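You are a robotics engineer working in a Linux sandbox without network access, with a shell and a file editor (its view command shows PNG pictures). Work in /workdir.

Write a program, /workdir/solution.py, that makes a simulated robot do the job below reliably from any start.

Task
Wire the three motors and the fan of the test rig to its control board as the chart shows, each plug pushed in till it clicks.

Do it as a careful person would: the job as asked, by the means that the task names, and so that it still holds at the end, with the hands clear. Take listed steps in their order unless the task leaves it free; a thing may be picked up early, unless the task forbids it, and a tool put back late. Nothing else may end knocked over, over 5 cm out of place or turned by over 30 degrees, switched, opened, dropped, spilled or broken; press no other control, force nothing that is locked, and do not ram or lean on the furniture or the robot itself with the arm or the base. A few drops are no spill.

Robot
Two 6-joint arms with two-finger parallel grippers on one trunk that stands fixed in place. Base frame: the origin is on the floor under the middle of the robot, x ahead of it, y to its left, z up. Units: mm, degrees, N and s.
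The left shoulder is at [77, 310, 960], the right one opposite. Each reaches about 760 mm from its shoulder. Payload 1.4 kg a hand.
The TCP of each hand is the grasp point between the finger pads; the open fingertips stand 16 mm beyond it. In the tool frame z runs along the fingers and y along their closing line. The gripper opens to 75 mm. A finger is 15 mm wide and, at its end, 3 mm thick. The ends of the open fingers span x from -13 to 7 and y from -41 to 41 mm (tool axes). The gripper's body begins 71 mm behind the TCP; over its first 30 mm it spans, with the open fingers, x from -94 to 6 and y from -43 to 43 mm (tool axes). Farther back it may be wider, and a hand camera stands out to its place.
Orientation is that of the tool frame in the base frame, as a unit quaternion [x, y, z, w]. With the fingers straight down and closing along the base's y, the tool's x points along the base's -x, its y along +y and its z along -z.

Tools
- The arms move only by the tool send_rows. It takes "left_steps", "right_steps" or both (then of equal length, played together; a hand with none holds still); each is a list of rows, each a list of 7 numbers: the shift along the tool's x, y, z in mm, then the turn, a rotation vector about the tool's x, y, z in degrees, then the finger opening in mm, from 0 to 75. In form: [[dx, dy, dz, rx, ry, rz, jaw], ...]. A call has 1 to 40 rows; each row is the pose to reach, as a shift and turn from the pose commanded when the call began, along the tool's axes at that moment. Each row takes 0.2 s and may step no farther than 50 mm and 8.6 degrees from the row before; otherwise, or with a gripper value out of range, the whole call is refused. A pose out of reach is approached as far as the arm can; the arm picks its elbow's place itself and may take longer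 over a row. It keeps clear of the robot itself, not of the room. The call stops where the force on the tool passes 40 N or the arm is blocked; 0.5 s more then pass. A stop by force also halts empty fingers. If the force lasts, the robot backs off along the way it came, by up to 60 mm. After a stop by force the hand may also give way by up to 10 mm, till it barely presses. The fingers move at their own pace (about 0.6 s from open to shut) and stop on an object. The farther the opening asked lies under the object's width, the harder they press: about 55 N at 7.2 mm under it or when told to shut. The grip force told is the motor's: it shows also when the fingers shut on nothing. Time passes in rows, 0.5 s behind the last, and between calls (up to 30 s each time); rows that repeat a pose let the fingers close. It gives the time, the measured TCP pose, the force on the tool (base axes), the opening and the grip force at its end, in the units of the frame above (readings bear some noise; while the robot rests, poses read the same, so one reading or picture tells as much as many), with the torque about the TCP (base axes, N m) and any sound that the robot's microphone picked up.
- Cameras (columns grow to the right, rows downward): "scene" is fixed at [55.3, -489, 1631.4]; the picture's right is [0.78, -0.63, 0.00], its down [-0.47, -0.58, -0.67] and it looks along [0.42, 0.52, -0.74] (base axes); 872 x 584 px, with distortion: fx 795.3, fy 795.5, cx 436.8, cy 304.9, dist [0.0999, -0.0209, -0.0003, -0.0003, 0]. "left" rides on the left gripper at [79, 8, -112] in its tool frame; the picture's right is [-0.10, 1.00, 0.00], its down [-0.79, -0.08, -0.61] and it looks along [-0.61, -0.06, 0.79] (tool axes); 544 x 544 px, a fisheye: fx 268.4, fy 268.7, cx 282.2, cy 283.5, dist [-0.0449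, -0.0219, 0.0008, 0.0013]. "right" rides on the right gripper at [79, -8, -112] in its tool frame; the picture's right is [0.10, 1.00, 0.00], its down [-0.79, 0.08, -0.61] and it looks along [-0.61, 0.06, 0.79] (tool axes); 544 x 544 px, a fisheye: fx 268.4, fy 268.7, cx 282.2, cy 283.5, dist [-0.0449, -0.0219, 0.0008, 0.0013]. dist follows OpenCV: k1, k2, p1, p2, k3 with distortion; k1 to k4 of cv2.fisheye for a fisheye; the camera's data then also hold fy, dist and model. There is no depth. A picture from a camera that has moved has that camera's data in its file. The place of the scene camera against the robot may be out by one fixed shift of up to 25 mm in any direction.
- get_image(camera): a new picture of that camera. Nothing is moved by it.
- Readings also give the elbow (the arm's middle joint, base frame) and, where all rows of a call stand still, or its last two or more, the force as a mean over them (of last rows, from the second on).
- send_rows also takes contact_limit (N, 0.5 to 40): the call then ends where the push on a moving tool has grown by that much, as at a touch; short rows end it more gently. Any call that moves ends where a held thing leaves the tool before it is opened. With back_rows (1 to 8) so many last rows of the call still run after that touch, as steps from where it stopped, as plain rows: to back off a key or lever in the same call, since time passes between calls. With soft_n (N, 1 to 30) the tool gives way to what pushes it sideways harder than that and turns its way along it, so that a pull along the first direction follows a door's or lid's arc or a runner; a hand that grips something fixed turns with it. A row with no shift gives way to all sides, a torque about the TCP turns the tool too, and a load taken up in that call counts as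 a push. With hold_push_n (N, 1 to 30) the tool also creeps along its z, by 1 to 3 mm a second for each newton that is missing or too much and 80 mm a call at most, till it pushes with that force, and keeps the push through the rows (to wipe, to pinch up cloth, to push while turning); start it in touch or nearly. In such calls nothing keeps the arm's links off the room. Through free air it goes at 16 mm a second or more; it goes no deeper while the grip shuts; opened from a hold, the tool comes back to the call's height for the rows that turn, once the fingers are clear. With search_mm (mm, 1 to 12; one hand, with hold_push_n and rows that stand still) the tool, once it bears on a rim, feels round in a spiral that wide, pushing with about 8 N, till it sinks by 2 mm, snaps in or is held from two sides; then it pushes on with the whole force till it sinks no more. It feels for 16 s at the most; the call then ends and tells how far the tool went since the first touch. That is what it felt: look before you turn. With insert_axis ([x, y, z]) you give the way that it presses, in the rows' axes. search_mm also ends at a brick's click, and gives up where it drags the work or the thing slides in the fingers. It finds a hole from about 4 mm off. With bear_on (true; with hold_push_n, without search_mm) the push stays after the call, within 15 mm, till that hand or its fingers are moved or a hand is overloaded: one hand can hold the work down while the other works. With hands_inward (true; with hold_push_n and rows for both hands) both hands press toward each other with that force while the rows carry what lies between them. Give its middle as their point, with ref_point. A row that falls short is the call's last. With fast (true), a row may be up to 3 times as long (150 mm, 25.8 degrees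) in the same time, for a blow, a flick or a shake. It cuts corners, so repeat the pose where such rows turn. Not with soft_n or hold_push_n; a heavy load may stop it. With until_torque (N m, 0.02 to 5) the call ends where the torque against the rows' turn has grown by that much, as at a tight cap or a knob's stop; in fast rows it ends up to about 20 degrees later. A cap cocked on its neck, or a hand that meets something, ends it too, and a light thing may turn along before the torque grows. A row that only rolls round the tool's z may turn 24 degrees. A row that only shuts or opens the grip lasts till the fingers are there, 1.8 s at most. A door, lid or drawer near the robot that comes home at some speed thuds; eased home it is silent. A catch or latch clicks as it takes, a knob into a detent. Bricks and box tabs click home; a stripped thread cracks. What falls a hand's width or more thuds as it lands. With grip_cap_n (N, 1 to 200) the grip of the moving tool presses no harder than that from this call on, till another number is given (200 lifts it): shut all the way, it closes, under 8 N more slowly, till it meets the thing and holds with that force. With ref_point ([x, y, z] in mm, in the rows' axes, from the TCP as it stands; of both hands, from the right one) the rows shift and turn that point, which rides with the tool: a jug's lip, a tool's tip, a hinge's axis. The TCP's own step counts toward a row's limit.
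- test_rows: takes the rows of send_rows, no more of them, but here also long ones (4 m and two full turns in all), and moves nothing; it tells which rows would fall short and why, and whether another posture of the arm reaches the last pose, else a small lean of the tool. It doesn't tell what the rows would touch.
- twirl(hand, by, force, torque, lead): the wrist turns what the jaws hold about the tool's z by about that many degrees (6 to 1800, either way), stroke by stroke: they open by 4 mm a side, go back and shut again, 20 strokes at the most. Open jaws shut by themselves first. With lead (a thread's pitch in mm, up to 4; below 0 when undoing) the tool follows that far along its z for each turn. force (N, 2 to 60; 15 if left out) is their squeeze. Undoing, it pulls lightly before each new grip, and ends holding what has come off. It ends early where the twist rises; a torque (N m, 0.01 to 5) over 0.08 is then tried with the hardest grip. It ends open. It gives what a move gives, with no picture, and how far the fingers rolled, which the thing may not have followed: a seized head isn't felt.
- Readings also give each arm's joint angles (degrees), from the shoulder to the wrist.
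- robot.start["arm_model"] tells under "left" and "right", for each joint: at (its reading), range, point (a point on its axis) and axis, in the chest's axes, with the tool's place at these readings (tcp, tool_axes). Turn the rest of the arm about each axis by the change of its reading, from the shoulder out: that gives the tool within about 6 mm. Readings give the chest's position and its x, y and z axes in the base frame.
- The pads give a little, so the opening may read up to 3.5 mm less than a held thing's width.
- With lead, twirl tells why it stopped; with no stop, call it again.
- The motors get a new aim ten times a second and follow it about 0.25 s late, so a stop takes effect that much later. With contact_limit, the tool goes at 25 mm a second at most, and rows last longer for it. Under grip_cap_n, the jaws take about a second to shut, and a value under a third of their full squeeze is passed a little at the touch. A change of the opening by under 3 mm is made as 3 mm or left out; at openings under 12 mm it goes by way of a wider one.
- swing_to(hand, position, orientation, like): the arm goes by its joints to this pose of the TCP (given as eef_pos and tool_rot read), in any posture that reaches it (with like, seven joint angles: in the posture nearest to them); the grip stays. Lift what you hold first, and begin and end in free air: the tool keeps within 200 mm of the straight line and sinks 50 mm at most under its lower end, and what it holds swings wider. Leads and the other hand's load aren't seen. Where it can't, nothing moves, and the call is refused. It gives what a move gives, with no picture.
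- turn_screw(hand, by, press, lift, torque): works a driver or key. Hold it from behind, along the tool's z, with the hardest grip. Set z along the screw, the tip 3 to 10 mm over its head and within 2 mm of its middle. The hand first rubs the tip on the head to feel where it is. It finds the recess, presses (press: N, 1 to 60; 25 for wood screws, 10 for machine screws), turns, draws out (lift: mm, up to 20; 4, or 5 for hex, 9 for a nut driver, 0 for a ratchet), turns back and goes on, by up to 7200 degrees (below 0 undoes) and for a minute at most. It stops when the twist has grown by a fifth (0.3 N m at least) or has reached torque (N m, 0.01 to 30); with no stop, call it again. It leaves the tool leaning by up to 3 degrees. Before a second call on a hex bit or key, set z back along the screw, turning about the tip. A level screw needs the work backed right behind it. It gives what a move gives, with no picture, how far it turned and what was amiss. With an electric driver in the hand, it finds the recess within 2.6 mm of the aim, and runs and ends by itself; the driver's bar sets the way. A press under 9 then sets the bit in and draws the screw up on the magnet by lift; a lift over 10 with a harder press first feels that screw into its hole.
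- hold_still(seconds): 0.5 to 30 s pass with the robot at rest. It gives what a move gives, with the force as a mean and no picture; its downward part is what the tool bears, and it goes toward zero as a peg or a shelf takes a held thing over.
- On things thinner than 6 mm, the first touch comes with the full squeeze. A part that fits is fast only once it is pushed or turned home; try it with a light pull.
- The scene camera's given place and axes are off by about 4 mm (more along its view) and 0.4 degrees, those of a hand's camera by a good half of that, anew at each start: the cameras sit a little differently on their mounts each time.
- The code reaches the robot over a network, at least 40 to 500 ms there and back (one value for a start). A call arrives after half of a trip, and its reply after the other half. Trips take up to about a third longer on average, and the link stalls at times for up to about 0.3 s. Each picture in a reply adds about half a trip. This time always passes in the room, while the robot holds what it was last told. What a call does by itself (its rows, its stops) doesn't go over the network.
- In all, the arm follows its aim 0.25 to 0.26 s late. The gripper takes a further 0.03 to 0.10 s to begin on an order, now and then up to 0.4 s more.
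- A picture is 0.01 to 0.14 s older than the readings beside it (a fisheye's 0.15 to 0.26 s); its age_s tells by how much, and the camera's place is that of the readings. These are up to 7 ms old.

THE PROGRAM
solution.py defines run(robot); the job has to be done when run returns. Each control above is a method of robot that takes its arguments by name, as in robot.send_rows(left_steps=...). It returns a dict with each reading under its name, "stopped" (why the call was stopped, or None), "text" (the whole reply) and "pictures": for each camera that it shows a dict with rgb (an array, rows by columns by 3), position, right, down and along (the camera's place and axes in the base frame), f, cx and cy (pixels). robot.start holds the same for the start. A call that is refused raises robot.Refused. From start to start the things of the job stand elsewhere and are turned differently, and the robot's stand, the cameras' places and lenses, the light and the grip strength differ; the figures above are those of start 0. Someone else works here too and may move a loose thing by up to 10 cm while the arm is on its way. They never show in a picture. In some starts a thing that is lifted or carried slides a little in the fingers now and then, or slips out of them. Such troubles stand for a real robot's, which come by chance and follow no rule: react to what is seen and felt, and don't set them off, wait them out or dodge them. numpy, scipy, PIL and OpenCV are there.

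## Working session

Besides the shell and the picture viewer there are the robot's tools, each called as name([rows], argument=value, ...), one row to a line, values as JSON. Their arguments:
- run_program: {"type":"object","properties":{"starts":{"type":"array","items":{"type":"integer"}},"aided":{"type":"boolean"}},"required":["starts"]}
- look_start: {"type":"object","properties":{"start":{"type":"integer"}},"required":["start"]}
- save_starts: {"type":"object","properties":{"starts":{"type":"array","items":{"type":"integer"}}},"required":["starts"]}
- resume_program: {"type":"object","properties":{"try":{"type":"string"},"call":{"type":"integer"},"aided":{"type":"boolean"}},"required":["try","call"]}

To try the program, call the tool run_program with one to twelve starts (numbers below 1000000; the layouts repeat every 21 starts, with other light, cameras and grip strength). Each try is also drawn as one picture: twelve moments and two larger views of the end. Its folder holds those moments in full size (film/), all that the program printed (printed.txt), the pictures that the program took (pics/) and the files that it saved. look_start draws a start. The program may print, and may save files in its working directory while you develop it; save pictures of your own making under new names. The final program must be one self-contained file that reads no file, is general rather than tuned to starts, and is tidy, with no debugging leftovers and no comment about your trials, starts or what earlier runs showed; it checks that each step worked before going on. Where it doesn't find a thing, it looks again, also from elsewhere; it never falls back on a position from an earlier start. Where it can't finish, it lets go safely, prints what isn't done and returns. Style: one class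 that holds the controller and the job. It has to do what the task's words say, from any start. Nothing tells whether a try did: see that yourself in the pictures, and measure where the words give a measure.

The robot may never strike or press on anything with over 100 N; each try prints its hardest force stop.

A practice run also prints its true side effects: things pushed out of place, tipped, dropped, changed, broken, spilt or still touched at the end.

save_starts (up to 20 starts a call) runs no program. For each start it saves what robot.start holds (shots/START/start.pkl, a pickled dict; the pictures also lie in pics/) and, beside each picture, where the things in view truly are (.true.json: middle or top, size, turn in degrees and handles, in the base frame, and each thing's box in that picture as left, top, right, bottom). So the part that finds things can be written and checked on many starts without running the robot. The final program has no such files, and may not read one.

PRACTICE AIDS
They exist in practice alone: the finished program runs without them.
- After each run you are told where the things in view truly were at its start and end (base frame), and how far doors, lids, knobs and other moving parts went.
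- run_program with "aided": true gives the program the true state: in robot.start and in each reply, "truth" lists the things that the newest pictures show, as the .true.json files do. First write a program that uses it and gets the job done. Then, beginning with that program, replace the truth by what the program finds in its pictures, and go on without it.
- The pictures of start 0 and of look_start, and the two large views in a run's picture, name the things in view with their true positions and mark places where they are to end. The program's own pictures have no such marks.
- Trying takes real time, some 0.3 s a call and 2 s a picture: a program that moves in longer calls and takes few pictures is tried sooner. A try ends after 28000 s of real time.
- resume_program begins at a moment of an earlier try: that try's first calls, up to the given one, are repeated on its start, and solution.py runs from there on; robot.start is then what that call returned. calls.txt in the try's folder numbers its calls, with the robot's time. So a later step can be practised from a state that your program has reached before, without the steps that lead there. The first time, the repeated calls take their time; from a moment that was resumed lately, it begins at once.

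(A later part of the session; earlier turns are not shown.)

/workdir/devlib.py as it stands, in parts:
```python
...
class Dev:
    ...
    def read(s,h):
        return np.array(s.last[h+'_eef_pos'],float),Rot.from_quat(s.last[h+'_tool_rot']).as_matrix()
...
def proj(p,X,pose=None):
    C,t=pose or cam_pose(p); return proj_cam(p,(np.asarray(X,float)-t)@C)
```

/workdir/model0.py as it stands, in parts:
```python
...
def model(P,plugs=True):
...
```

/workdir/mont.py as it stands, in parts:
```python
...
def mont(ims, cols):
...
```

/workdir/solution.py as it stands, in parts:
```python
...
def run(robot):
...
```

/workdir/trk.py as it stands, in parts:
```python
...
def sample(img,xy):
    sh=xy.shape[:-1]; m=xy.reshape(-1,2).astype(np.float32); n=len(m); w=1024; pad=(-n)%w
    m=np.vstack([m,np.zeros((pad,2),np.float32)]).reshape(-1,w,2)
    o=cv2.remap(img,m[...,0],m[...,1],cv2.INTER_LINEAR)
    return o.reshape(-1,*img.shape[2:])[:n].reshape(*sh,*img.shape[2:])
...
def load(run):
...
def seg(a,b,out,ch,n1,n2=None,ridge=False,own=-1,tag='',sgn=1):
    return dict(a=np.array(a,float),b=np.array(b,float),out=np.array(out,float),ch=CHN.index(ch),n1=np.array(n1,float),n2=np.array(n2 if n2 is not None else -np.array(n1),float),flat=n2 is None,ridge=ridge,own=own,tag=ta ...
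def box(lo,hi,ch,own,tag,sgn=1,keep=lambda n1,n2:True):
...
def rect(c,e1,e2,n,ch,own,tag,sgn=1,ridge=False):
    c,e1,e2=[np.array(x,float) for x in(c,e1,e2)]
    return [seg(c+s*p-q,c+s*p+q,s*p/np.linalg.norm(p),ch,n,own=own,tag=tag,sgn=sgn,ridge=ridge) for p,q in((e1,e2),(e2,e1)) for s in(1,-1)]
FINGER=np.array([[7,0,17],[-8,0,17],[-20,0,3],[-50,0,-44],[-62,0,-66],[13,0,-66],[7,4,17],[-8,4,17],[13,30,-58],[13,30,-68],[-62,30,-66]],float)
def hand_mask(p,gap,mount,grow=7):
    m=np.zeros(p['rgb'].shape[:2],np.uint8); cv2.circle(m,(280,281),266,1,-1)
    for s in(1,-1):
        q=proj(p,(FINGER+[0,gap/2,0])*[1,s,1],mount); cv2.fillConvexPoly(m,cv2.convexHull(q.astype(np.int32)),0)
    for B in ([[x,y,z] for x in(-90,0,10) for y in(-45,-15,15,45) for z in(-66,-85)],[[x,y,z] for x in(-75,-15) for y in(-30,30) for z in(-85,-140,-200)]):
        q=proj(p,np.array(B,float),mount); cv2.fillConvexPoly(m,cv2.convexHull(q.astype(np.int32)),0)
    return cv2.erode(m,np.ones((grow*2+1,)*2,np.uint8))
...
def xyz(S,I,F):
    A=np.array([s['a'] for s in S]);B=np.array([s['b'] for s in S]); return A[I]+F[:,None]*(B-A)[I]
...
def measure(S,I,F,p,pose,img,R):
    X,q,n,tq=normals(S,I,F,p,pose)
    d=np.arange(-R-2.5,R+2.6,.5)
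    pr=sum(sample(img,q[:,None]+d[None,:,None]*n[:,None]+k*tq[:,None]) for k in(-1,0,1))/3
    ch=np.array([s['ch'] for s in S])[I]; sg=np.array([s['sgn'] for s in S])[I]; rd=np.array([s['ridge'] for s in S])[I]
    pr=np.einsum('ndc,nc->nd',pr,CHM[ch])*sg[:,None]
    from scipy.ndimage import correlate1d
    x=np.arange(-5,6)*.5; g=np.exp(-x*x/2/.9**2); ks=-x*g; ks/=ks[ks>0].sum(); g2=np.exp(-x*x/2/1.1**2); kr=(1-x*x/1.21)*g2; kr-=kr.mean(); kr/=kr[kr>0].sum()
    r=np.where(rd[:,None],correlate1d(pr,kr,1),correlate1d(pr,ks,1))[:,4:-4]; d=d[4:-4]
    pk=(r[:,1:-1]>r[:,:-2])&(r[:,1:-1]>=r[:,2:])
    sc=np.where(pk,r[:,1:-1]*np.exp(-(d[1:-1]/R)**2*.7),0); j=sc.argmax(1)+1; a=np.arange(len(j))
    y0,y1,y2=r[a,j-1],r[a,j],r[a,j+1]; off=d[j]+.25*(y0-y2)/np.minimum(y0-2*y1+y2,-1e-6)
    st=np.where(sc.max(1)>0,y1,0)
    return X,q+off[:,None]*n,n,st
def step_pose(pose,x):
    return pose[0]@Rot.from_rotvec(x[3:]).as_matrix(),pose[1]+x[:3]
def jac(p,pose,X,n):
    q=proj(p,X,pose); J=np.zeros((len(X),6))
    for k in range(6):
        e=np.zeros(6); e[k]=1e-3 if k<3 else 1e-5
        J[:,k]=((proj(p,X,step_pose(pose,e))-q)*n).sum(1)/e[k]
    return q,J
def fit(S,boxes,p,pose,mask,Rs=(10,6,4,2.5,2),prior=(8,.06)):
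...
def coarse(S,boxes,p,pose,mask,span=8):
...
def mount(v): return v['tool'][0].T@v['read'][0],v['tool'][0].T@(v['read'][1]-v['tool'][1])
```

View /workdir/view/a.png

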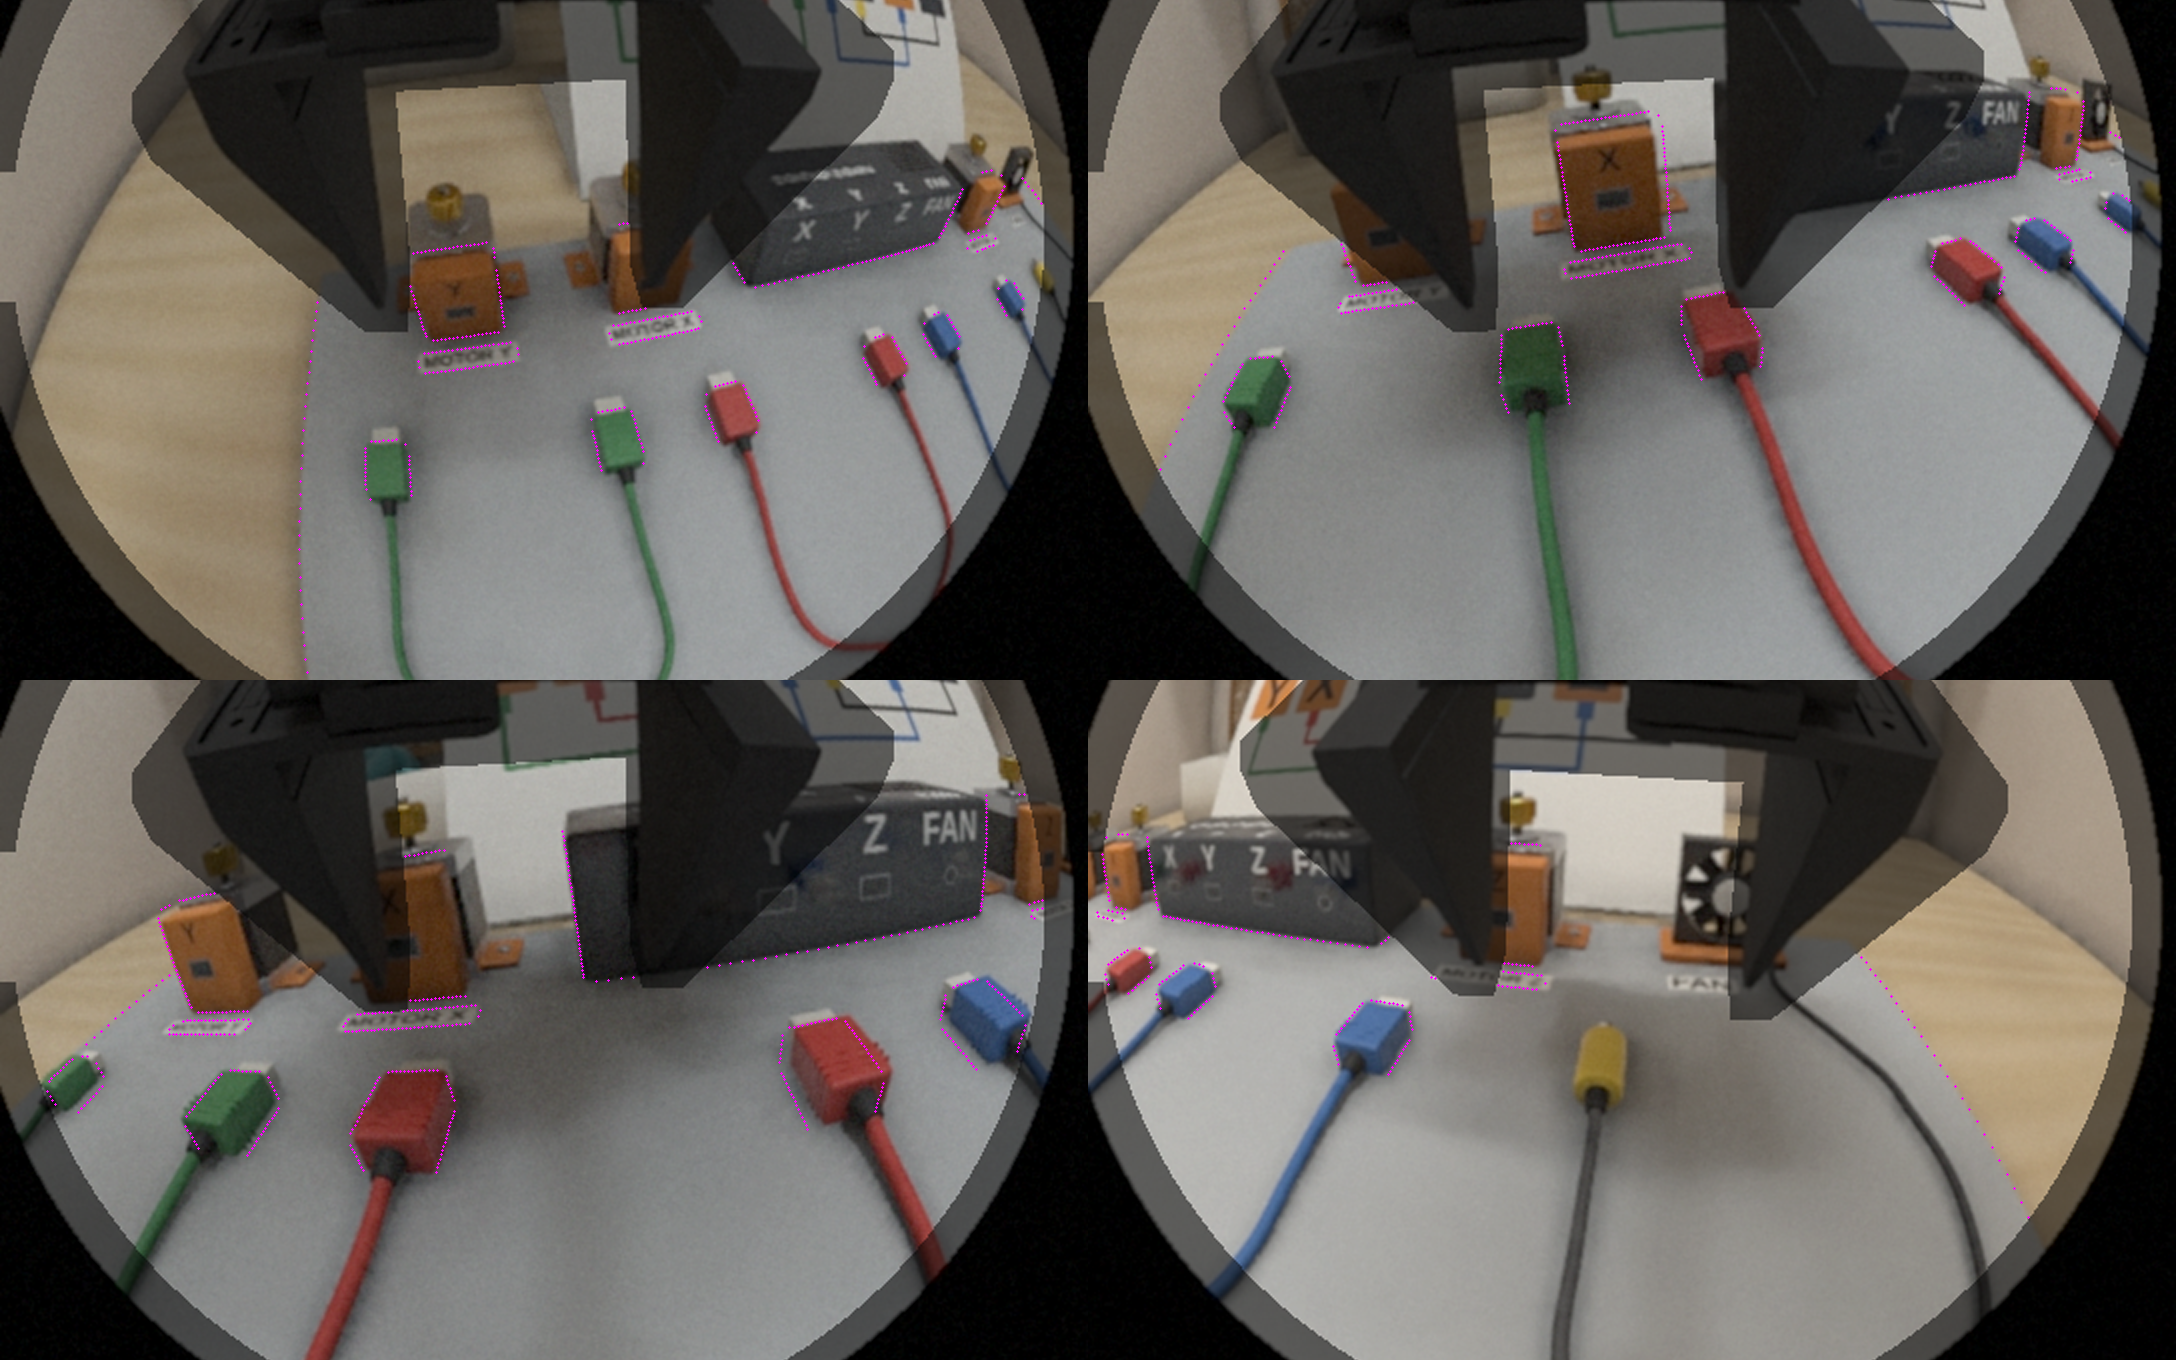

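```bash
cd /workdir; sed -i 's/\[13,30,-58\],\[13,30,-68\],\[-62,30,-66\]/[11,21,-50],[13,21,-68],[-62,21,-66]/; s/(280,281),266/(282,283),275/' trk.py
cat > ba.py <<'E'
from trk import *
def ba(V,model,P,free,Rs=(4,3,2.5,2,2),verbose=True):
    P=dict(P)
    for R in Rs:
        S,B=model(P); D=[]
        for k in free:
            Q=dict(P); Q[k]+=.01; D.append(model(Q)[0])
        A0=np.array([[s['a'],s['b']] for s in S]); dA=(np.array([[[s['a'],s['b']] for s in d] for d in D])-A0)/.01
        H=np.eye(len(free))*.05; g=np.zeros(len(free)); rs=[]; keep=[]
        for v in V:
            p=v['p']; v['pose'],r=fit(S,B,p,v['pose'],v['mask'],Rs=(R,),prior=(30,.3)); v['res']=r
            X=xyz(S,r['I'],r['F']); q,J=jac(p,v['pose'],X,r['n']); e=((r['m']-q)*r['n']).sum(1); c=max(R/4,.4); w=r['w0']/(1+(e/c)**2)
            dX=dA[:,r['I'],0]*(1-r['F'])[None,:,None]+dA[:,r['I'],1]*r['F'][None,:,None]
            JP=np.einsum('nc,knc->nk',-J[:,:3],dX)
            Hcc=J.T@(J*w[:,None])+np.diag([1e-3]*3+[1]*3); Hcp=J.T@(JP*w[:,None]); K=np.linalg.solve(Hcc,Hcp); k0=np.linalg.solve(Hcc,J.T@(w*e))
            H+=JP.T@(JP*w[:,None])-Hcp.T@K; g+=JP.T@(w*e)-Hcp.T@k0; keep.append((K,k0)); rs.append(e[r['w0']>.5])
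        x=np.linalg.solve(H,g)
        for k,d in zip(free,x): P[k]+=d
        for v,(K,k0) in zip(V,keep): v['pose']=step_pose(v['pose'],k0-K@x)
        if verbose: print(R,'mad',np.median(abs(np.concatenate(rs))).round(3),'step',abs(x).max().round(2))
    sd=np.sqrt(np.diag(np.linalg.inv(H)))*.3
    print(' '.join(f'{k}={P[k]:.2f}'+(f'(±{s:.2f})' if s>.05 else '') for k,s in zip(free,sd)))
    return P
def views(run,S,B,sel=None):
    V=load(run)
    if sel is not None: V=[V[i] for i in sel]
    for v in V:
        v['mask']=hand_mask(v['p'],v['gap'],mount(v)); v['pose']=fit(S,B,v['p'],coarse(S,B,v['p'],v['read'],v['mask']),v['mask'])[0]
    return V
def rectify(V,B,X,n,skip=()):
    acc=np.zeros(X.shape); W=np.zeros(X.shape[:2])
    for v in V:
        D=v['pose'][1]-X; d=np.linalg.norm(D,axis=-1); q=proj(v['p'],X,v['pose'])
        w=(np.clip(D@n/d,0,1)**2*(150/d)**2)**2*sample(v['mask'],q)
        im=cv2.remap(v['p']['rgb'].astype(np.float32),q[...,0].astype(np.float32),q[...,1].astype(np.float32),cv2.INTER_CUBIC)
        acc+=w[...,None]*im; W+=w
    return acc/(W[...,None]+1e-12)
E
cat > t1.py <<'E'
from ba import *; from model0 import *; from mont import *
S,B=model(P0)
V=views('runs/005_start1',S,B,list(range(25))+list(range(61,86)))+views('runs/005_start9',S,B,list(range(12))+list(range(61,86)))
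free=[k for k in P0 if k not in('pu','nw','nh','n1','sz','sw','sh','bd','face')]
P=ba(V,model,P0,free,Rs=(6,5,4,3,2.5,2,2))
pickle.dump((V,P),open('ba0.pkl','wb'))
E
time python3 t1.py
```

```text
6 mad 0.533 step 4.35
5 mad 0.22 step 0.89
4 mad 0.194 step 0.11
3 mad 0.188 step 0.03
2.5 mad 0.183 step 0.07
2 mad 0.177 step 0.06
2 mad 0.176 step 0.05
my=244.88 mx=149.92 mz=-149.91 mw=18.67 md=12.39 mh=45.42 bl=88.92 br=-89.11 bh=55.62(±1.34) lu=70.03 lw=25.22 ld=6.68 pb0=-16.55 pb1=7.57 pw=8.14 ph=10.85 ly=244.84 lx=149.96 lz=-149.83 pf=-138.48(±1.34) pl=328.55 pr=-327.54(±0.07)
real	0m11.382s
user	0m10.862s
sys	0m0.746s
```

```bash
cd /workdir; cat > t2.py <<'E'
from ba import *; from model0 import *; from mont import *
V,P=pickle.load(open('ba0.pkl','rb')); S,B=model(P)
def show(v0,v1,z1,k,u=83.5):
    Z,Y=np.meshgrid(np.arange(z1,-4,-1/k),np.arange(v0,v1,-1/k),indexing='ij'); X=np.stack([Y*0+u,Y,Z],-1)
    im=rectify(V,B,X,np.array([-1.,0,0])); im=(255*np.clip(im/200,0,1)**.7).astype(np.uint8)[...,::-1].copy()
    for y in range(int(v0)//10*10,int(v1),-10): cv2.line(im,(int((v0-y)*k),im.shape[0]-25),(int((v0-y)*k),im.shape[0]),(0,0,255)); cv2.putText(im,str(y),(int((v0-y)*k)+2,im.shape[0]-4),0,.45,(0,0,255))
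    for z in range(0,z1,10): cv2.line(im,(0,int((z1-z)*k)),(25,int((z1-z)*k)),(0,0,255)); cv2.putText(im,str(z),(0,int((z1-z)*k)-2),0,.45,(0,0,255))
    return im
a=show(95,-95,60,10); b=np.hstack([show(275,215,60,10),show(180,120,60,10),show(-120,-180,60,10)])
cv2.imwrite('view/a.png',mont([a,b],1))
E
python3 t2.py
```

```text
(no output)
```

View /workdir/view/a.png

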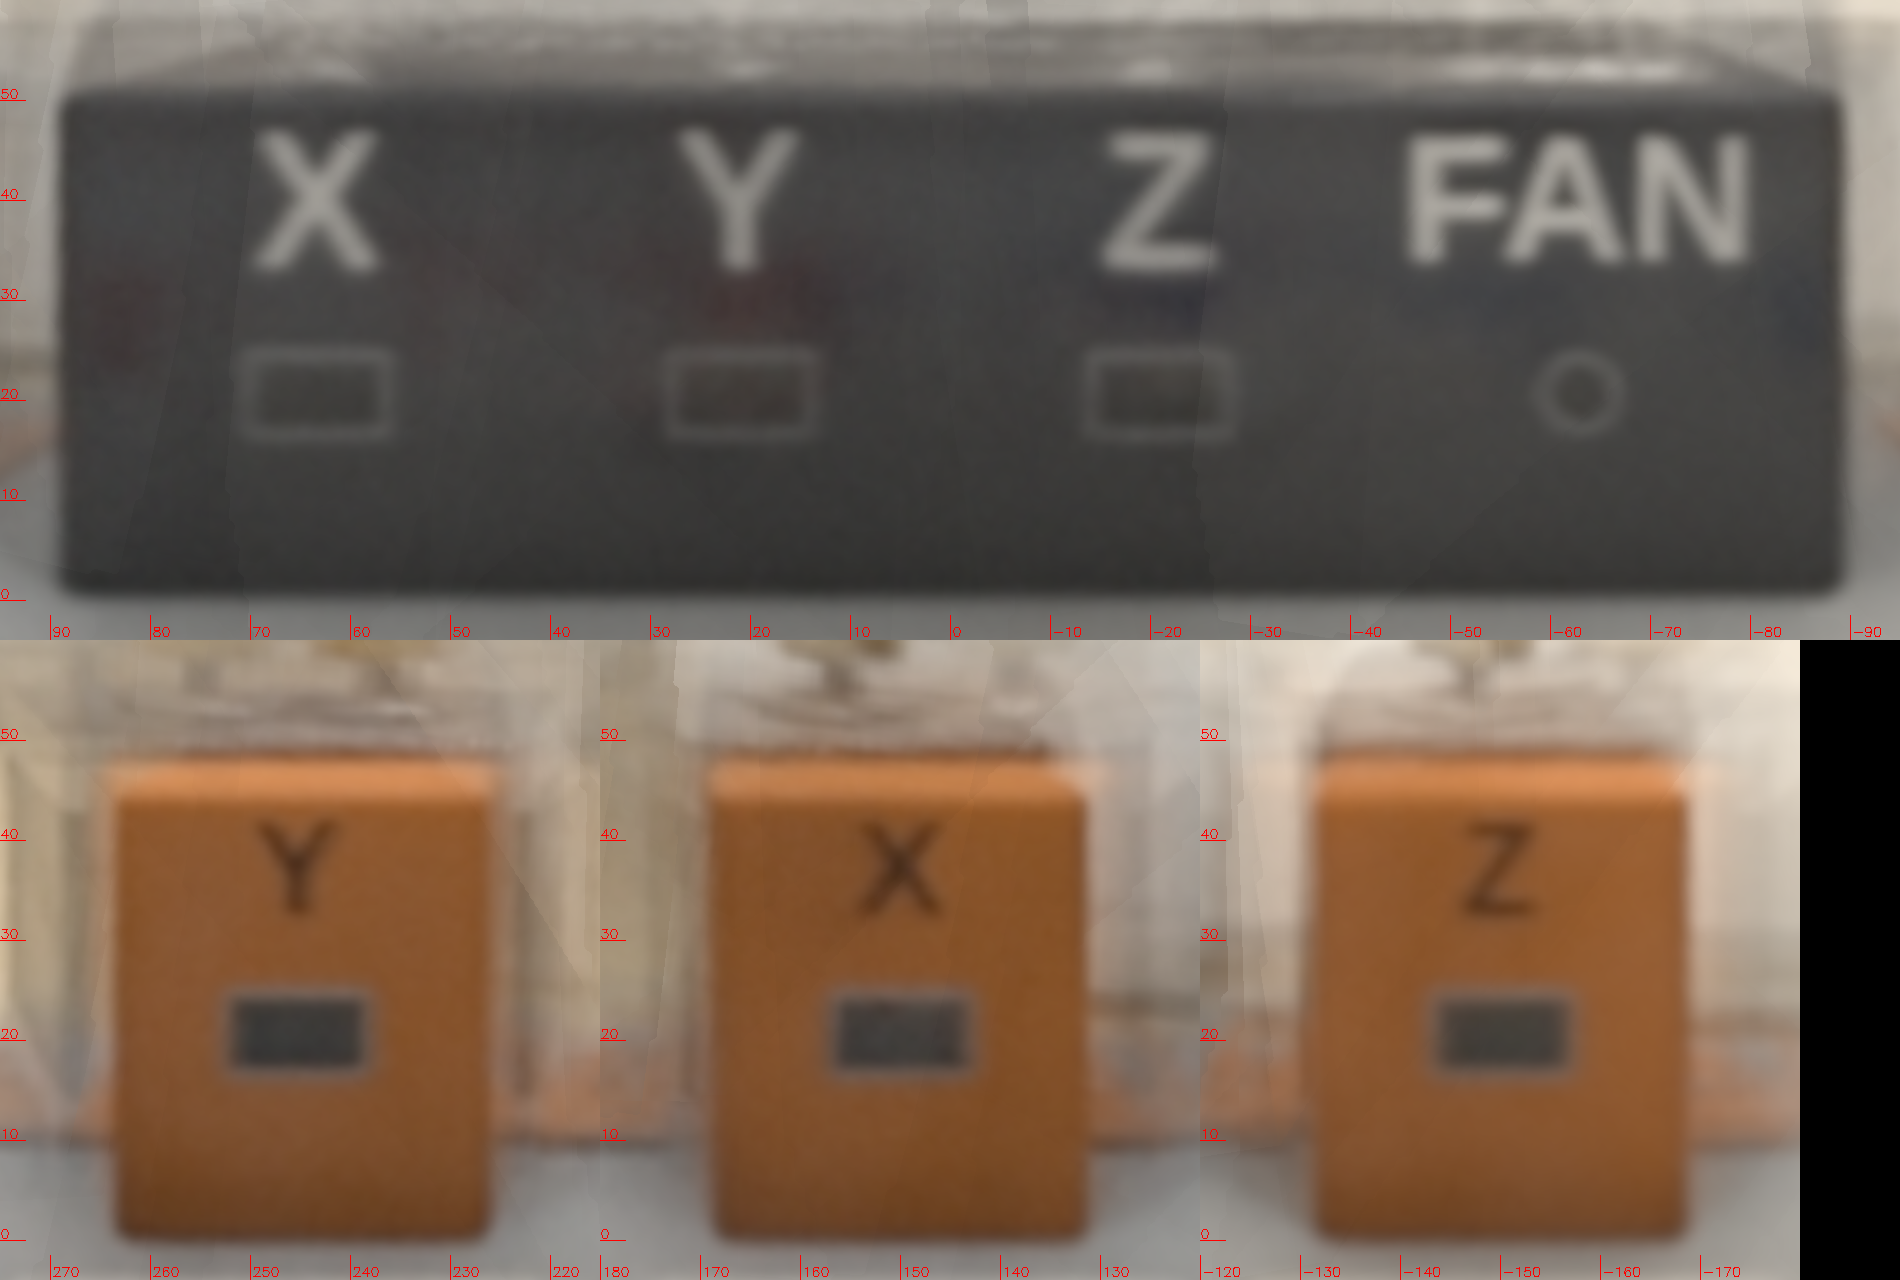

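```bash
cd /workdir; sed -i 's/g2=np.exp(-x\*x\/2\/1.1\*\*2); kr=(1-x\*x\/1.21)\*g2/g2=np.exp(-x*x\/2\/1.4**2); kr=(1-x*x\/1.96)*g2/' trk.py
cat > model1.py <<'E'
from trk import *
px=lambda x,y:(95-x/10,60-y/10)
LET=[px(268,135)+px(368,265),px(368,135)+px(265,265),px(690,135)+px(740,210),px(790,135)+px(740,210),px(740,210)+px(740,268),
 px(1108,143)+px(1210,143),px(1205,150)+px(1110,255),px(1105,260)+px(1215,260),px(1420,140)+px(1420,262),px(1420,146)+px(1505,146),px(1430,205)+px(1500,205),
 px(1558,140)+px(1513,260),px(1568,140)+px(1612,260),px(1648,140)+px(1648,260),px(1738,140)+px(1738,260),px(1655,145)+px(1732,255)]
LET+=[(248.5,41.5,245.2,36.5),(242,41.5,245.2,36.5),(245.2,36.5,245.2,32.8),(153.2,41.5,146.5,32.8),(146.8,41.5,153.5,32.8),(-147,41,-153,41),(-152.7,40.5,-147,33.8),(-146.6,33.2,-153.3,33.2)]
P0=dict(face=83.5,my=245,mx=150,mz=-150,mw=18.7,md=14,mh=44.5,mb=0,bl=89,br=-89,bh=50,bb=0,bd=60,lu=70,lw=25.2,ld=6.7,pu=14.,pb0=-16.5,pb1=7.6,pw=8.1,ph=11,pz=0,
 ly=245,lx=150,lz=-150,lf=-245,lfw=14,pf=-143.5,pl=328.5,pr=-328,sz=20.7,sw=7.7,sh=4.6,bz=20.7,ow=7.2,oh=4.1,s0=63,s1=21,s2=-21,s3=-63,orad=3.7,bface=83.5,
 fv=-245,fw=24,fh=4,fu=83.5,fd=25)
for i in range(len(LET)): P0[f'a{i}']=0;P0[f'b{i}']=0
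def strokes(P):
    out=[]
    for i,(v0,z0,v1,z1) in enumerate(LET):
        n=np.array([z1-z0,v0-v1]); n/=np.linalg.norm(n); out.append((np.array([v0,z0])+P[f'a{i}']*n,np.array([v1,z1])+P[f'b{i}']*n,n))
    return out
def model(P,plugs=True):
    S=[];B=[]
    def own(lo,hi): B.append((lo,hi)); return len(B)-1
    f=P['face']; N=[-1,0,0]; K={}
    for m in('y','x','z'):
        v=P['m'+m]; lo,hi=[f,v-P['mw'],P['mb']],[f+P['md'],v+P['mw'],P['mh']]
        k=K[round(v/100)]=own(lo,hi); S+=box(lo,hi,'orange',k,'block',keep=lambda a,b:(a+b)[0]<0 or (a+b)[2]>0)
        S+=rect([P['lu'],P['l'+m],0],[P['ld'],0,0],[0,P['lw'],0],[0,0,1],'lum',-1,'label')
        S+=rect([f,v,P['sz']],[0,P['sw'],0],[0,0,P['sh']],N,'orange',k,'hole',-1)
    S+=rect([P['lu'],P['lf'],0],[P['ld'],0,0],[0,P['lfw'],0],[0,0,1],'lum',-1,'label')
    lo,hi=[P['fu'],P['fv']-P['fw'],0],[P['fu']+P['fd'],P['fv']+P['fw'],P['fh']]; S+=box(lo,hi,'orange',-1,'fan',keep=lambda a,b:(a+b)[2]<0 and (a+b)[0]<=0)
    bf=P['bface']
    lo,hi=[bf,P['br'],P['bb']],[bf+P['bd'],P['bl'],P['bh']]; k=own(lo,hi); S+=box(lo,hi,'lum',k,'board',-1,keep=lambda a,b:(a+b)[2]<0 or (a+b)[0]<0)
    for i in range(3): S+=rect([bf,P[f's{i}'],P['bz']],[0,P['ow'],0],[0,0,P['oh']],N,'lum',k,'outline',ridge=True)
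    for a in np.arange(6)*np.pi/3:
        e=np.array([0,np.cos(a),np.sin(a)]); t=np.array([0,-np.sin(a),np.cos(a)]); c=np.array([bf,P['s3'],P['bz']])+e*P['orad']
        S.append(seg(c-2*t,c+2*t,e,'lum',N,ridge=True,own=k,tag='ring'))
    for i,(a,b,n) in enumerate(strokes(P)):
        mot=i>=16; u=f if mot else bf
        S.append(seg([u,*a],[u,*b],[0,*n],'lum',N,ridge=True,own=(0 if a[0]>200 else 1 if a[0]>0 else 2) if mot else k,tag='mletter' if mot else 'letter',sgn=-1 if mot else 1))
    S+=[seg([P['pf'],P['pr'],0],[P['pf'],P['pl'],0],[-1,0,0],'orange',[0,0,1],sgn=-1,tag='plate')]
    for v,s in((P['pl'],1),(P['pr'],-1)): S+=[seg([P['pf'],v,0],[140,v,0],[0,s,0],'orange',[0,0,1],[0,s,0],sgn=-1,tag='plate')]
    if plugs:
      for v,c in zip([285,185,130,30,-25,-125],['green']*2+['red']*2+['blue']*2):
        lo,hi=[P['pu']+P['pb0'],v-P['pw'],P['pz']],[P['pu']+P['pb1'],v+P['pw'],P['ph']]; k=own(lo,hi); S+=box(lo,hi,c,k,'plug',keep=lambda a,b:not((a+b)[0]<0 and (a+b)[2]<0))
    return S,B
E
cat > t1.py <<'E'
from ba import *; from model1 import *; from mont import *
V,_=pickle.load(open('ba0.pkl','rb'))
free=[k for k in P0 if k not in('pu','bd','face','bh','fd','fh','pf','mb')]
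P=ba(V,model,P0,free,Rs=(4,3,2.5,2,2))
pickle.dump((V,P),open('ba1.pkl','wb'))
S,B=model(P)
from collections import defaultdict
D=defaultdict(list)
for v in V:
    r=v['res']
    for i,e,s in zip(r['I'],r['r'],r['st']): D[S[i]['tag']].append((e,s))
for k,a in D.items(): a=np.array(a); print(k,len(a),'mad',np.median(abs(a[:,0])).round(2),'med',np.median(a[:,0]).round(2),'strength',np.percentile(a[:,1],[10,50,90]).round(1))
W=views('runs/005_start1',S,B,range(24,61))
for v in W:
    Cm,tm=mount(v); R=v['pose'][0]@Cm.T; t=v['pose'][1]-R@tm
    if v is W[0]: t0=t;r0=v['tool'][1];c0=v['cmd'][0];R0=R
    print('cmd',(v['cmd'][0]-c0).round(1),'read',(v['tool'][1]-r0).round(1),'true',(t-t0).round(2),'diff',(t-v['tool'][1]).round(2),Rot.from_matrix(R@v['tool'][0].T).as_rotvec(degrees=True).round(2))
E
time python3 t1.py
```

```text
Traceback (most recent call last):
  File "/workdir/t1.py", line 4, in <module>
    P=ba(V,model,P0,free,Rs=(4,3,2.5,2,2))
  File "/workdir/ba.py", line 5, in ba
    S,B=model(P); D=[]
        ~~~~~^^^
  File "/workdir/model1.py", line 33, in model
    for i,(a,b,n) in enumerate(strokes(P)):
                               ~~~~~~~^^^
  File "/workdir/model1.py", line 14, in strokes
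    n=np.array([z1-z0,v0-v1]); n/=np.linalg.norm(n); out.append((np.array([v0,z0])+P[f'a{i}']*n,np.array([v1,z1])+P[f'b{i}']*n,n))
                               ^^^^^^^^^^^^^^^^^^^^
numpy._core._exceptions._UFuncOutputCastingError: Cannot cast ufunc 'divide' output from dtype('float64') to dtype('int64') with casting rule 'same_kind'

real	0m0.620s
user	0m0.542s
sys	0m0.131s
```

```bash
cd /workdir; sed -i 's/n=np.array(\[z1-z0,v0-v1\])/n=np.array([z1-z0,v0-v1],float)/' model1.py; time python3 t1.py
```

```text
4 mad 0.254 step 1.75
3 mad 0.227 step 0.79
2.5 mad 0.221 step 0.41
2 mad 0.213 step 0.24
2 mad 0.211 step 0.22
my=244.89 mx=149.94 mz=-149.90 mw=18.45 md=13.14 mh=45.31 bl=88.79 br=-88.95 bb=0.38 lu=70.42 lw=25.23 ld=6.62 pb0=-16.14 pb1=7.88 pw=8.22 ph=11.46 pz=0.89 ly=244.94 lx=150.00 lz=-149.87 lf=-248.41(±0.11) lfw=13.75(±0.11) pl=329.05 pr=-327.98(±0.07) sz=20.74 sw=7.33 sh=4.38 bz=20.75 ow=6.91 oh=3.93 s0=63.25(±0.05) s1=20.94(±0.05) s2=-21.02(±0.05) s3=-63.01(±0.05) orad=3.46 bface=83.38 fv=-245.19(±0.13) fw=22.32(±0.12) fu=82.10(±0.44) a0=0.48(±0.06) b0=0.10(±0.07) a1=-0.34(±0.06) b1=0.19(±0.07) a2=0.57(±0.14) b2=-0.18(±0.14) a3=-0.69(±0.13) b3=0.01(±0.13) a4=-0.06(±0.95) b4=-0.06(±0.95) a5=-0.07(±0.11) b5=-0.06(±0.13) a6=-0.54(±0.07) b6=-0.02(±0.07) a7=0.58(±0.10) b7=0.54(±0.11) a8=0.71(±0.09) b8=0.71(±0.09) a9=-0.22(±0.16) b9=-0.06(±0.16) a10=0.26(±0.45) b10=-0.30(±0.45) a11=-0.15(±0.08) b11=0.72(±0.08) a12=0.34(±0.09) b12=-0.30(±0.09) a13=0.24(±0.09) b13=0.27(±0.09) a14=-0.48(±0.10) b14=-0.80(±0.10) a15=0.51(±0.08) b15=-0.61(±0.08) a16=0.02(±0.95) b16=0.02(±0.95) a17=-0.21(±0.95) b17=-0.21(±0.95) a18=-0.13(±0.95) b18=-0.13(±0.95) a19=-0.23(±0.15) b19=-0.43(±0.15) a20=-0.21(±0.14) b20=-0.20(±0.14) a21=0.11(±0.95) b21=0.11(±0.95) a22=-0.28(±0.18) b22=0.19(±0.18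) a23=0.10(±0.95) b23=0.10(±0.95)
block 5480 mad 0.22 med -0.07 strength [11.5 28.5 51.2]
label 6134 mad 0.27 med 0.07 strength [ 0.8 27.4 41.5]
hole 1328 mad 0.47 med -0.03 strength [16.7 28.2 39.6]
fan 766 mad 1.91 med -0.19 strength [0.  0.1 5. ]
board 4325 mad 0.14 med -0.07 strength [10.5 40.  59.4]
outline 1351 mad 0.44 med 0.03 strength [ 2.   6.6 13.1]
letter 1866 mad 0.26 med 0.0 strength [17.7 32.1 52.1]
mletter 447 mad 0.42 med -0.03 strength [ 7.5 12.8 20.7]
plate 2603 mad 0.2 med -0.09 strength [13.1 23.6 29.6]
plug 7676 mad 0.24 med -0.05 strength [ 9.6 23.6 52.8]
ring 122 mad 0.41 med 0.02 strength [ 5.8  9.3 13.8]
cmd [0. 0. 0.] read [0. 0. 0.] true [0. 0. 0.] diff [-0.99  5.62 -6.35] [ 4.24  4.54 -2.37]
cmd [0.7 0.  0. ] read [-0.6  0.  -1.8] true [-0.33  0.06 -1.91] diff [-0.72  5.67 -6.46] [ 4.24  4.57 -2.36]
cmd [1.4 0.  0. ] read [-0.1 -0.1 -1.4] true [ 0.41 -0.06 -0.99] diff [-0.48  5.66 -5.94] [ 4.21  4.56 -2.34]
cmd [2.1 0.  0. ] read [ 1.3 -0.  -2.5] true [ 1.63 -0.2  -2.67] diff [-0.66  5.46 -6.52] [ 4.24  4.61 -2.38]
cmd [2.8 0.  0. ] read [ 1.3 -0.  -2.5] true [ 1.6  -0.18 -2.66] diff [-0.69  5.48 -6.52] [ 4.23  4.59 -2.39]
cmd [3.5 0.  0. ] read [ 1.8  0.1 -2.1] true [ 2.14 -0.31 -2.28] diff [-0.66  5.26 -6.53] [ 4.24  4.62 -2.39]
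cmd [4.2 0.  0. ] read [ 3.2 -0.7 -1.8] true [ 3.25 -0.86 -2.21] diff [-0.92  5.45 -6.76] [ 4.25  4.59 -2.4 ]
cmd [3.5 0.  0. ] read [ 3.2 -0.7 -1.8] true [ 3.27 -0.86 -2.19] diff [-0.91  5.45 -6.74] [ 4.25  4.63 -2.4 ]
cmd [2.8 0.  0. ] read [ 3.2 -0.8 -1.9] true [ 3.29 -0.85 -2.3 ] diff [-0.88  5.56 -6.75] [ 4.27  4.6  -2.36]
cmd [2.1 0.  0. ] read [ 3.2 -0.8 -1.9] true [ 3.32 -0.86 -2.31] diff [-0.85  5.55 -6.77] [ 4.26  4.61 -2.37]
cmd [1.4 0.  0. ] read [ 2.3 -0.6 -2.2] true [ 2.53 -0.12 -2.43] diff [-0.75  6.07 -6.58] [ 4.25  4.64 -2.32]
cmd [0.7 0.  0. ] read [ 0.3  0.3 -4. ] true [ 0.49  0.69 -4.11] diff [-0.81  6.03 -6.47] [ 4.24  4.63 -2.31]
cmd [0. 0. 0.] read [ 0.2 -0.  -4.2] true [ 0.47  0.35 -4.37] diff [-0.72  5.98 -6.52] [ 4.24  4.57 -2.3 ]
cmd [0.  0.7 0. ] read [-1.9  0.9 -5. ] true [-1.84  1.52 -5.31] diff [-0.95  6.3  -6.66] [ 4.23  4.64 -2.32]
cmd [0.  1.4 0. ] read [-1.   1.  -4.6] true [-1.18  1.13 -4.96] diff [-1.19  5.73 -6.71] [ 4.24  4.6  -2.37]
cmd [0.  2.1 0. ] read [-1.   1.  -4.6] true [-1.17  1.14 -4.97] diff [-1.18  5.74 -6.72] [ 4.24  4.61 -2.36]
cmd [0.  2.8 0. ] read [-1.   2.5 -5.1] true [-1.3   2.2  -5.49] diff [-1.26  5.29 -6.74] [ 4.2   4.64 -2.4 ]
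cmd [0.  3.5 0. ] read [-2.4  3.3 -5. ] true [-2.62  2.97 -5.39] diff [-1.2   5.33 -6.74] [ 4.21  4.61 -2.41]
cmd [0.  4.2 0. ] read [-2.2  4.5 -5.1] true [-2.43  4.03 -5.49] diff [-1.24  5.2  -6.74] [ 4.22  4.62 -2.39]
cmd [0.  3.5 0. ] read [-2.3  4.  -5.2] true [-2.28  4.26 -5.61] diff [-0.98  5.92 -6.77] [ 4.2   4.62 -2.36]
cmd [0.  2.8 0. ] read [-2.2  3.7 -5.1] true [-2.16  4.09 -5.34] diff [-0.95  6.05 -6.59] [ 4.18  4.61 -2.3 ]
cmd [0.  2.1 0. ] read [-2.2  2.7 -4.8] true [-2.33  2.62 -4.96] diff [-1.09  5.59 -6.51] [ 4.2   4.63 -2.34]
cmd [0.  1.4 0. ] read [-2.1  3.  -5. ] true [-2.03  3.93 -5.  ] diff [-0.9   6.6  -6.36] [ 4.22  4.65 -2.25]
cmd [0.  0.7 0. ] read [-1.5  1.8 -4.3] true [-0.65  3.23 -4.62] diff [-0.19  7.02 -6.67] [ 4.22  4.59 -2.16]
cmd [0. 0. 0.] read [-1.2  1.6 -4. ] true [-0.29  3.09 -4.42] diff [-0.12  7.09 -6.77] [ 4.23  4.62 -2.15]
cmd [0.  0.  0.7] read [-1.2  1.6 -4. ] true [-0.29  3.16 -4.42] diff [-0.12  7.15 -6.77] [ 4.22  4.64 -2.17]
cmd [0.  0.  1.4] read [-0.5  1.2 -3.2] true [ 0.23  2.8  -3.71] diff [-0.3   7.21 -6.86] [ 4.21  4.65 -2.17]
cmd [0.  0.  2.1] read [-0.5  1.2 -3.2] true [ 0.21  2.77 -3.72] diff [-0.31  7.19 -6.87] [ 4.22  4.64 -2.16]
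cmd [0.  0.  2.8] read [-0.8  1.3 -3.1] true [-0.11  2.88 -3.73] diff [-0.34  7.19 -6.99] [ 4.22  4.64 -2.17]
cmd [0.  0.  3.5] read [-1.   1.2 -2.7] true [-0.32  3.06 -2.87] diff [-0.34  7.45 -6.52] [ 4.21  4.61 -2.18]
cmd [0.  0.  4.2] read [-1.2  1.4 -2.3] true [-0.63  3.16 -2.51] diff [-0.46  7.35 -6.56] [ 4.21  4.62 -2.18]
cmd [0.  0.  3.5] read [-1.   1.5 -2.4] true [-0.47  3.12 -2.55] diff [-0.5   7.22 -6.5 ] [ 4.19  4.6  -2.22]
cmd [0.  0.  2.8] read [-1.   1.5 -2.4] true [-0.47  3.12 -2.54] diff [-0.5   7.22 -6.49] [ 4.2   4.62 -2.21]
cmd [0.  0.  2.1] read [-1.7  1.4 -3.1] true [-1.2   2.96 -3.36] diff [-0.53  7.14 -6.61] [ 4.21  4.64 -2.19]
cmd [0.  0.  1.4] read [-1.5  1.  -3.1] true [-0.92  2.55 -3.25] diff [-0.44  7.14 -6.5 ] [ 4.21  4.65 -2.19]
cmd [0.  0.  0.7] read [-0.9  0.7 -3. ] true [-0.19  2.03 -3.13] diff [-0.3   6.93 -6.48] [ 4.22  4.6  -2.18]
cmd [0. 0. 0.] read [-0.9  0.7 -3. ] true [-0.19  2.05 -3.15] diff [-0.3   6.95 -6.5 ] [ 4.22  4.6  -2.17]
real	0m10.514s
user	0m15.951s
sys	0m0.539s
```

```bash
cd /workdir; cat > t2.py <<'E'
from ba import *; from model1 import *; from mont import *
V,P=pickle.load(open('ba1.pkl','rb')); S,B=model(P)
k=12
def grid(im,a0,a1,b0,b1):
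    im=(255*np.clip(im/220,0,1)**.7).astype(np.uint8)[...,::-1].copy()
    for y in range(-100,100,5):
        x=int((y-a0)/(a1-a0)*im.shape[1]); cv2.line(im,(x,im.shape[0]-25),(x,im.shape[0]),(0,0,0)); cv2.putText(im,str(y),(x+2,im.shape[0]-4),0,.4,(0,0,0))
        x=int((y-b0)/(b1-b0)*im.shape[0]); cv2.line(im,(0,x),(25,x),(0,0,0)); cv2.putText(im,str(y),(0,x-2),0,.4,(0,0,0))
    return im
def top(vs,z,steep=.75):
    U,Y=np.meshgrid(np.arange(25,-35,-1/k),np.arange(15,-15,-1/k),indexing='ij')
    return grid(np.mean([rectify([w for w in V if (d:=w['pose'][1]-[14,v,z])[2]/np.linalg.norm(d)>steep],B,np.stack([U+14,Y+v,Y*0+z],-1),np.array([0,0,1.])) for v in vs],0),15,-15,25,-35)
def rear(vs,u):
    Z,Y=np.meshgrid(np.arange(22,-8,-1/k),np.arange(15,-15,-1/k),indexing='ij')
    return grid(np.mean([rectify(V,B,np.stack([Z*0+u+14,Y+v,Z],-1),np.array([-1,0,0.])) for v in vs],0),15,-15,22,-8)
def side(v,y,s):
    Z,U=np.meshgrid(np.arange(22,-8,-1/k),np.arange(-35,25,1/k),indexing='ij')
    return grid(rectify(V,B,np.stack([U+14,Z*0+v+y,Z],-1),np.array([0,s,0.])),-35,25,22,-8)
a=np.hstack([top([130,30],12),top([130,30],9.3),top([-200],7),top([-200],7,.85),np.vstack([rear([130,30],-16.5),rear([-200],-16.5)])])
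b=np.hstack([side(30,8.5,1),side(-200,0,1)])
cv2.imwrite('view/a.png',np.vstack([a,np.pad(b,((0,0),(0,a.shape[1]-b.shape[1]),(0,0)))]))
for run in('runs/005_start1','runs/005_start9'):
  for h in('left','right'):
    W=[v for v in V if v['run']==run and v['hand']==h]; E=[]
    for v in W:
        Cm,tm=mount(v); R=v['pose'][0]@Cm.T; t=v['pose'][1]-R@tm
        E.append(np.r_[t-v['tool'][1],Rot.from_matrix(R@v['tool'][0].T).as_rotvec(degrees=True),Rot.from_matrix(v['tool'][0].T@R).as_rotvec(degrees=True)])
    E=np.array(E); print(run,h,E.mean(0).round(1),E.std(0).round(1)); 
    if run[-1]=='1' and h=='left': print(np.c_[[v['tool'][1] for v in W],E][1::2].round(1))
E
python3 -c "import numpy as np; np.set_printoptions(suppress=True,linewidth=150); exec(open('t2.py').read())"
```

```text
runs/005_start1 left [ 0.3  6.9 -4.9  4.   4.3 -2.5 -2.5  4.3  4. ] [2.7 5.4 3.4 1.4 0.5 0.4 1.2 0.7 0.8]
[[ 13.  270.5  48.7  -3.1  -1.   -7.6   2.4   5.1  -2.1  -1.    5.1   3. ]
 [ 60.4 268.8 107.4  -2.7  -2.3   0.7   0.9   4.8  -3.2  -1.2   4.7   3.3]
 [  9.7 215.   46.   -2.    3.2  -6.8   3.4   4.9  -2.1  -1.9   4.9   3.5]
 [ 60.3 215.  107.1  -1.6   1.4   1.5   1.8   4.5  -3.1  -0.8   4.7   3.2]
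 [ 10.8 150.6  45.9   0.2   7.7  -6.6   4.3   4.5  -2.2  -2.7   4.5   4. ]
 [ 59.2 150.  108.   -2.9   4.8   1.    2.6   4.5  -3.2  -2.9   4.1   3.4]
 [ 10.2  90.8  43.9   2.4  10.7  -5.9   5.    4.1  -2.3  -3.2   4.1   4.5]
 [ 69.6  90.5 108.4  -0.1   7.9  -4.5   4.2   4.1  -2.8  -2.3   4.6   3.9]
 [  9.   42.6  41.6   3.9  13.   -5.7   5.5   3.6  -2.4  -3.6   3.6   4.8]
 [ 69.3  40.1 108.6   0.2   9.7  -4.3   4.8   4.1  -2.9  -3.8   3.5   4.7]
 [ 10.8  -8.6  42.9   5.9  14.9  -5.7   5.9   3.2  -2.4  -3.9   3.2   5. ]
 [ 69.3 -10.3 108.9  -1.   14.1  -6.6   5.2   3.8  -2.7  -3.2   4.5   4.3]]
runs/005_start1 right [-4.7  0.8  0.9 -0.9 -1.2 -1.   1.3 -1.2  0.6] [1.1 1.3 0.9 0.2 0.3 0.3 0.1 0.3 0.2]
runs/005_start9 left [ 2.9 -3.1  0.3 -1.3 -2.  -0.7  1.4 -2.   0.2] [0.8 3.  3.9 0.1 0.3 0.3 0.2 0.4 0.4]
runs/005_start9 right [-2.3 -1.6 -4.5 -1.   2.3  0.5  0.8  2.3 -0.9] [0.8 2.8 2.  0.7 0.2 0.2 0.6 0.2 0.3]
```

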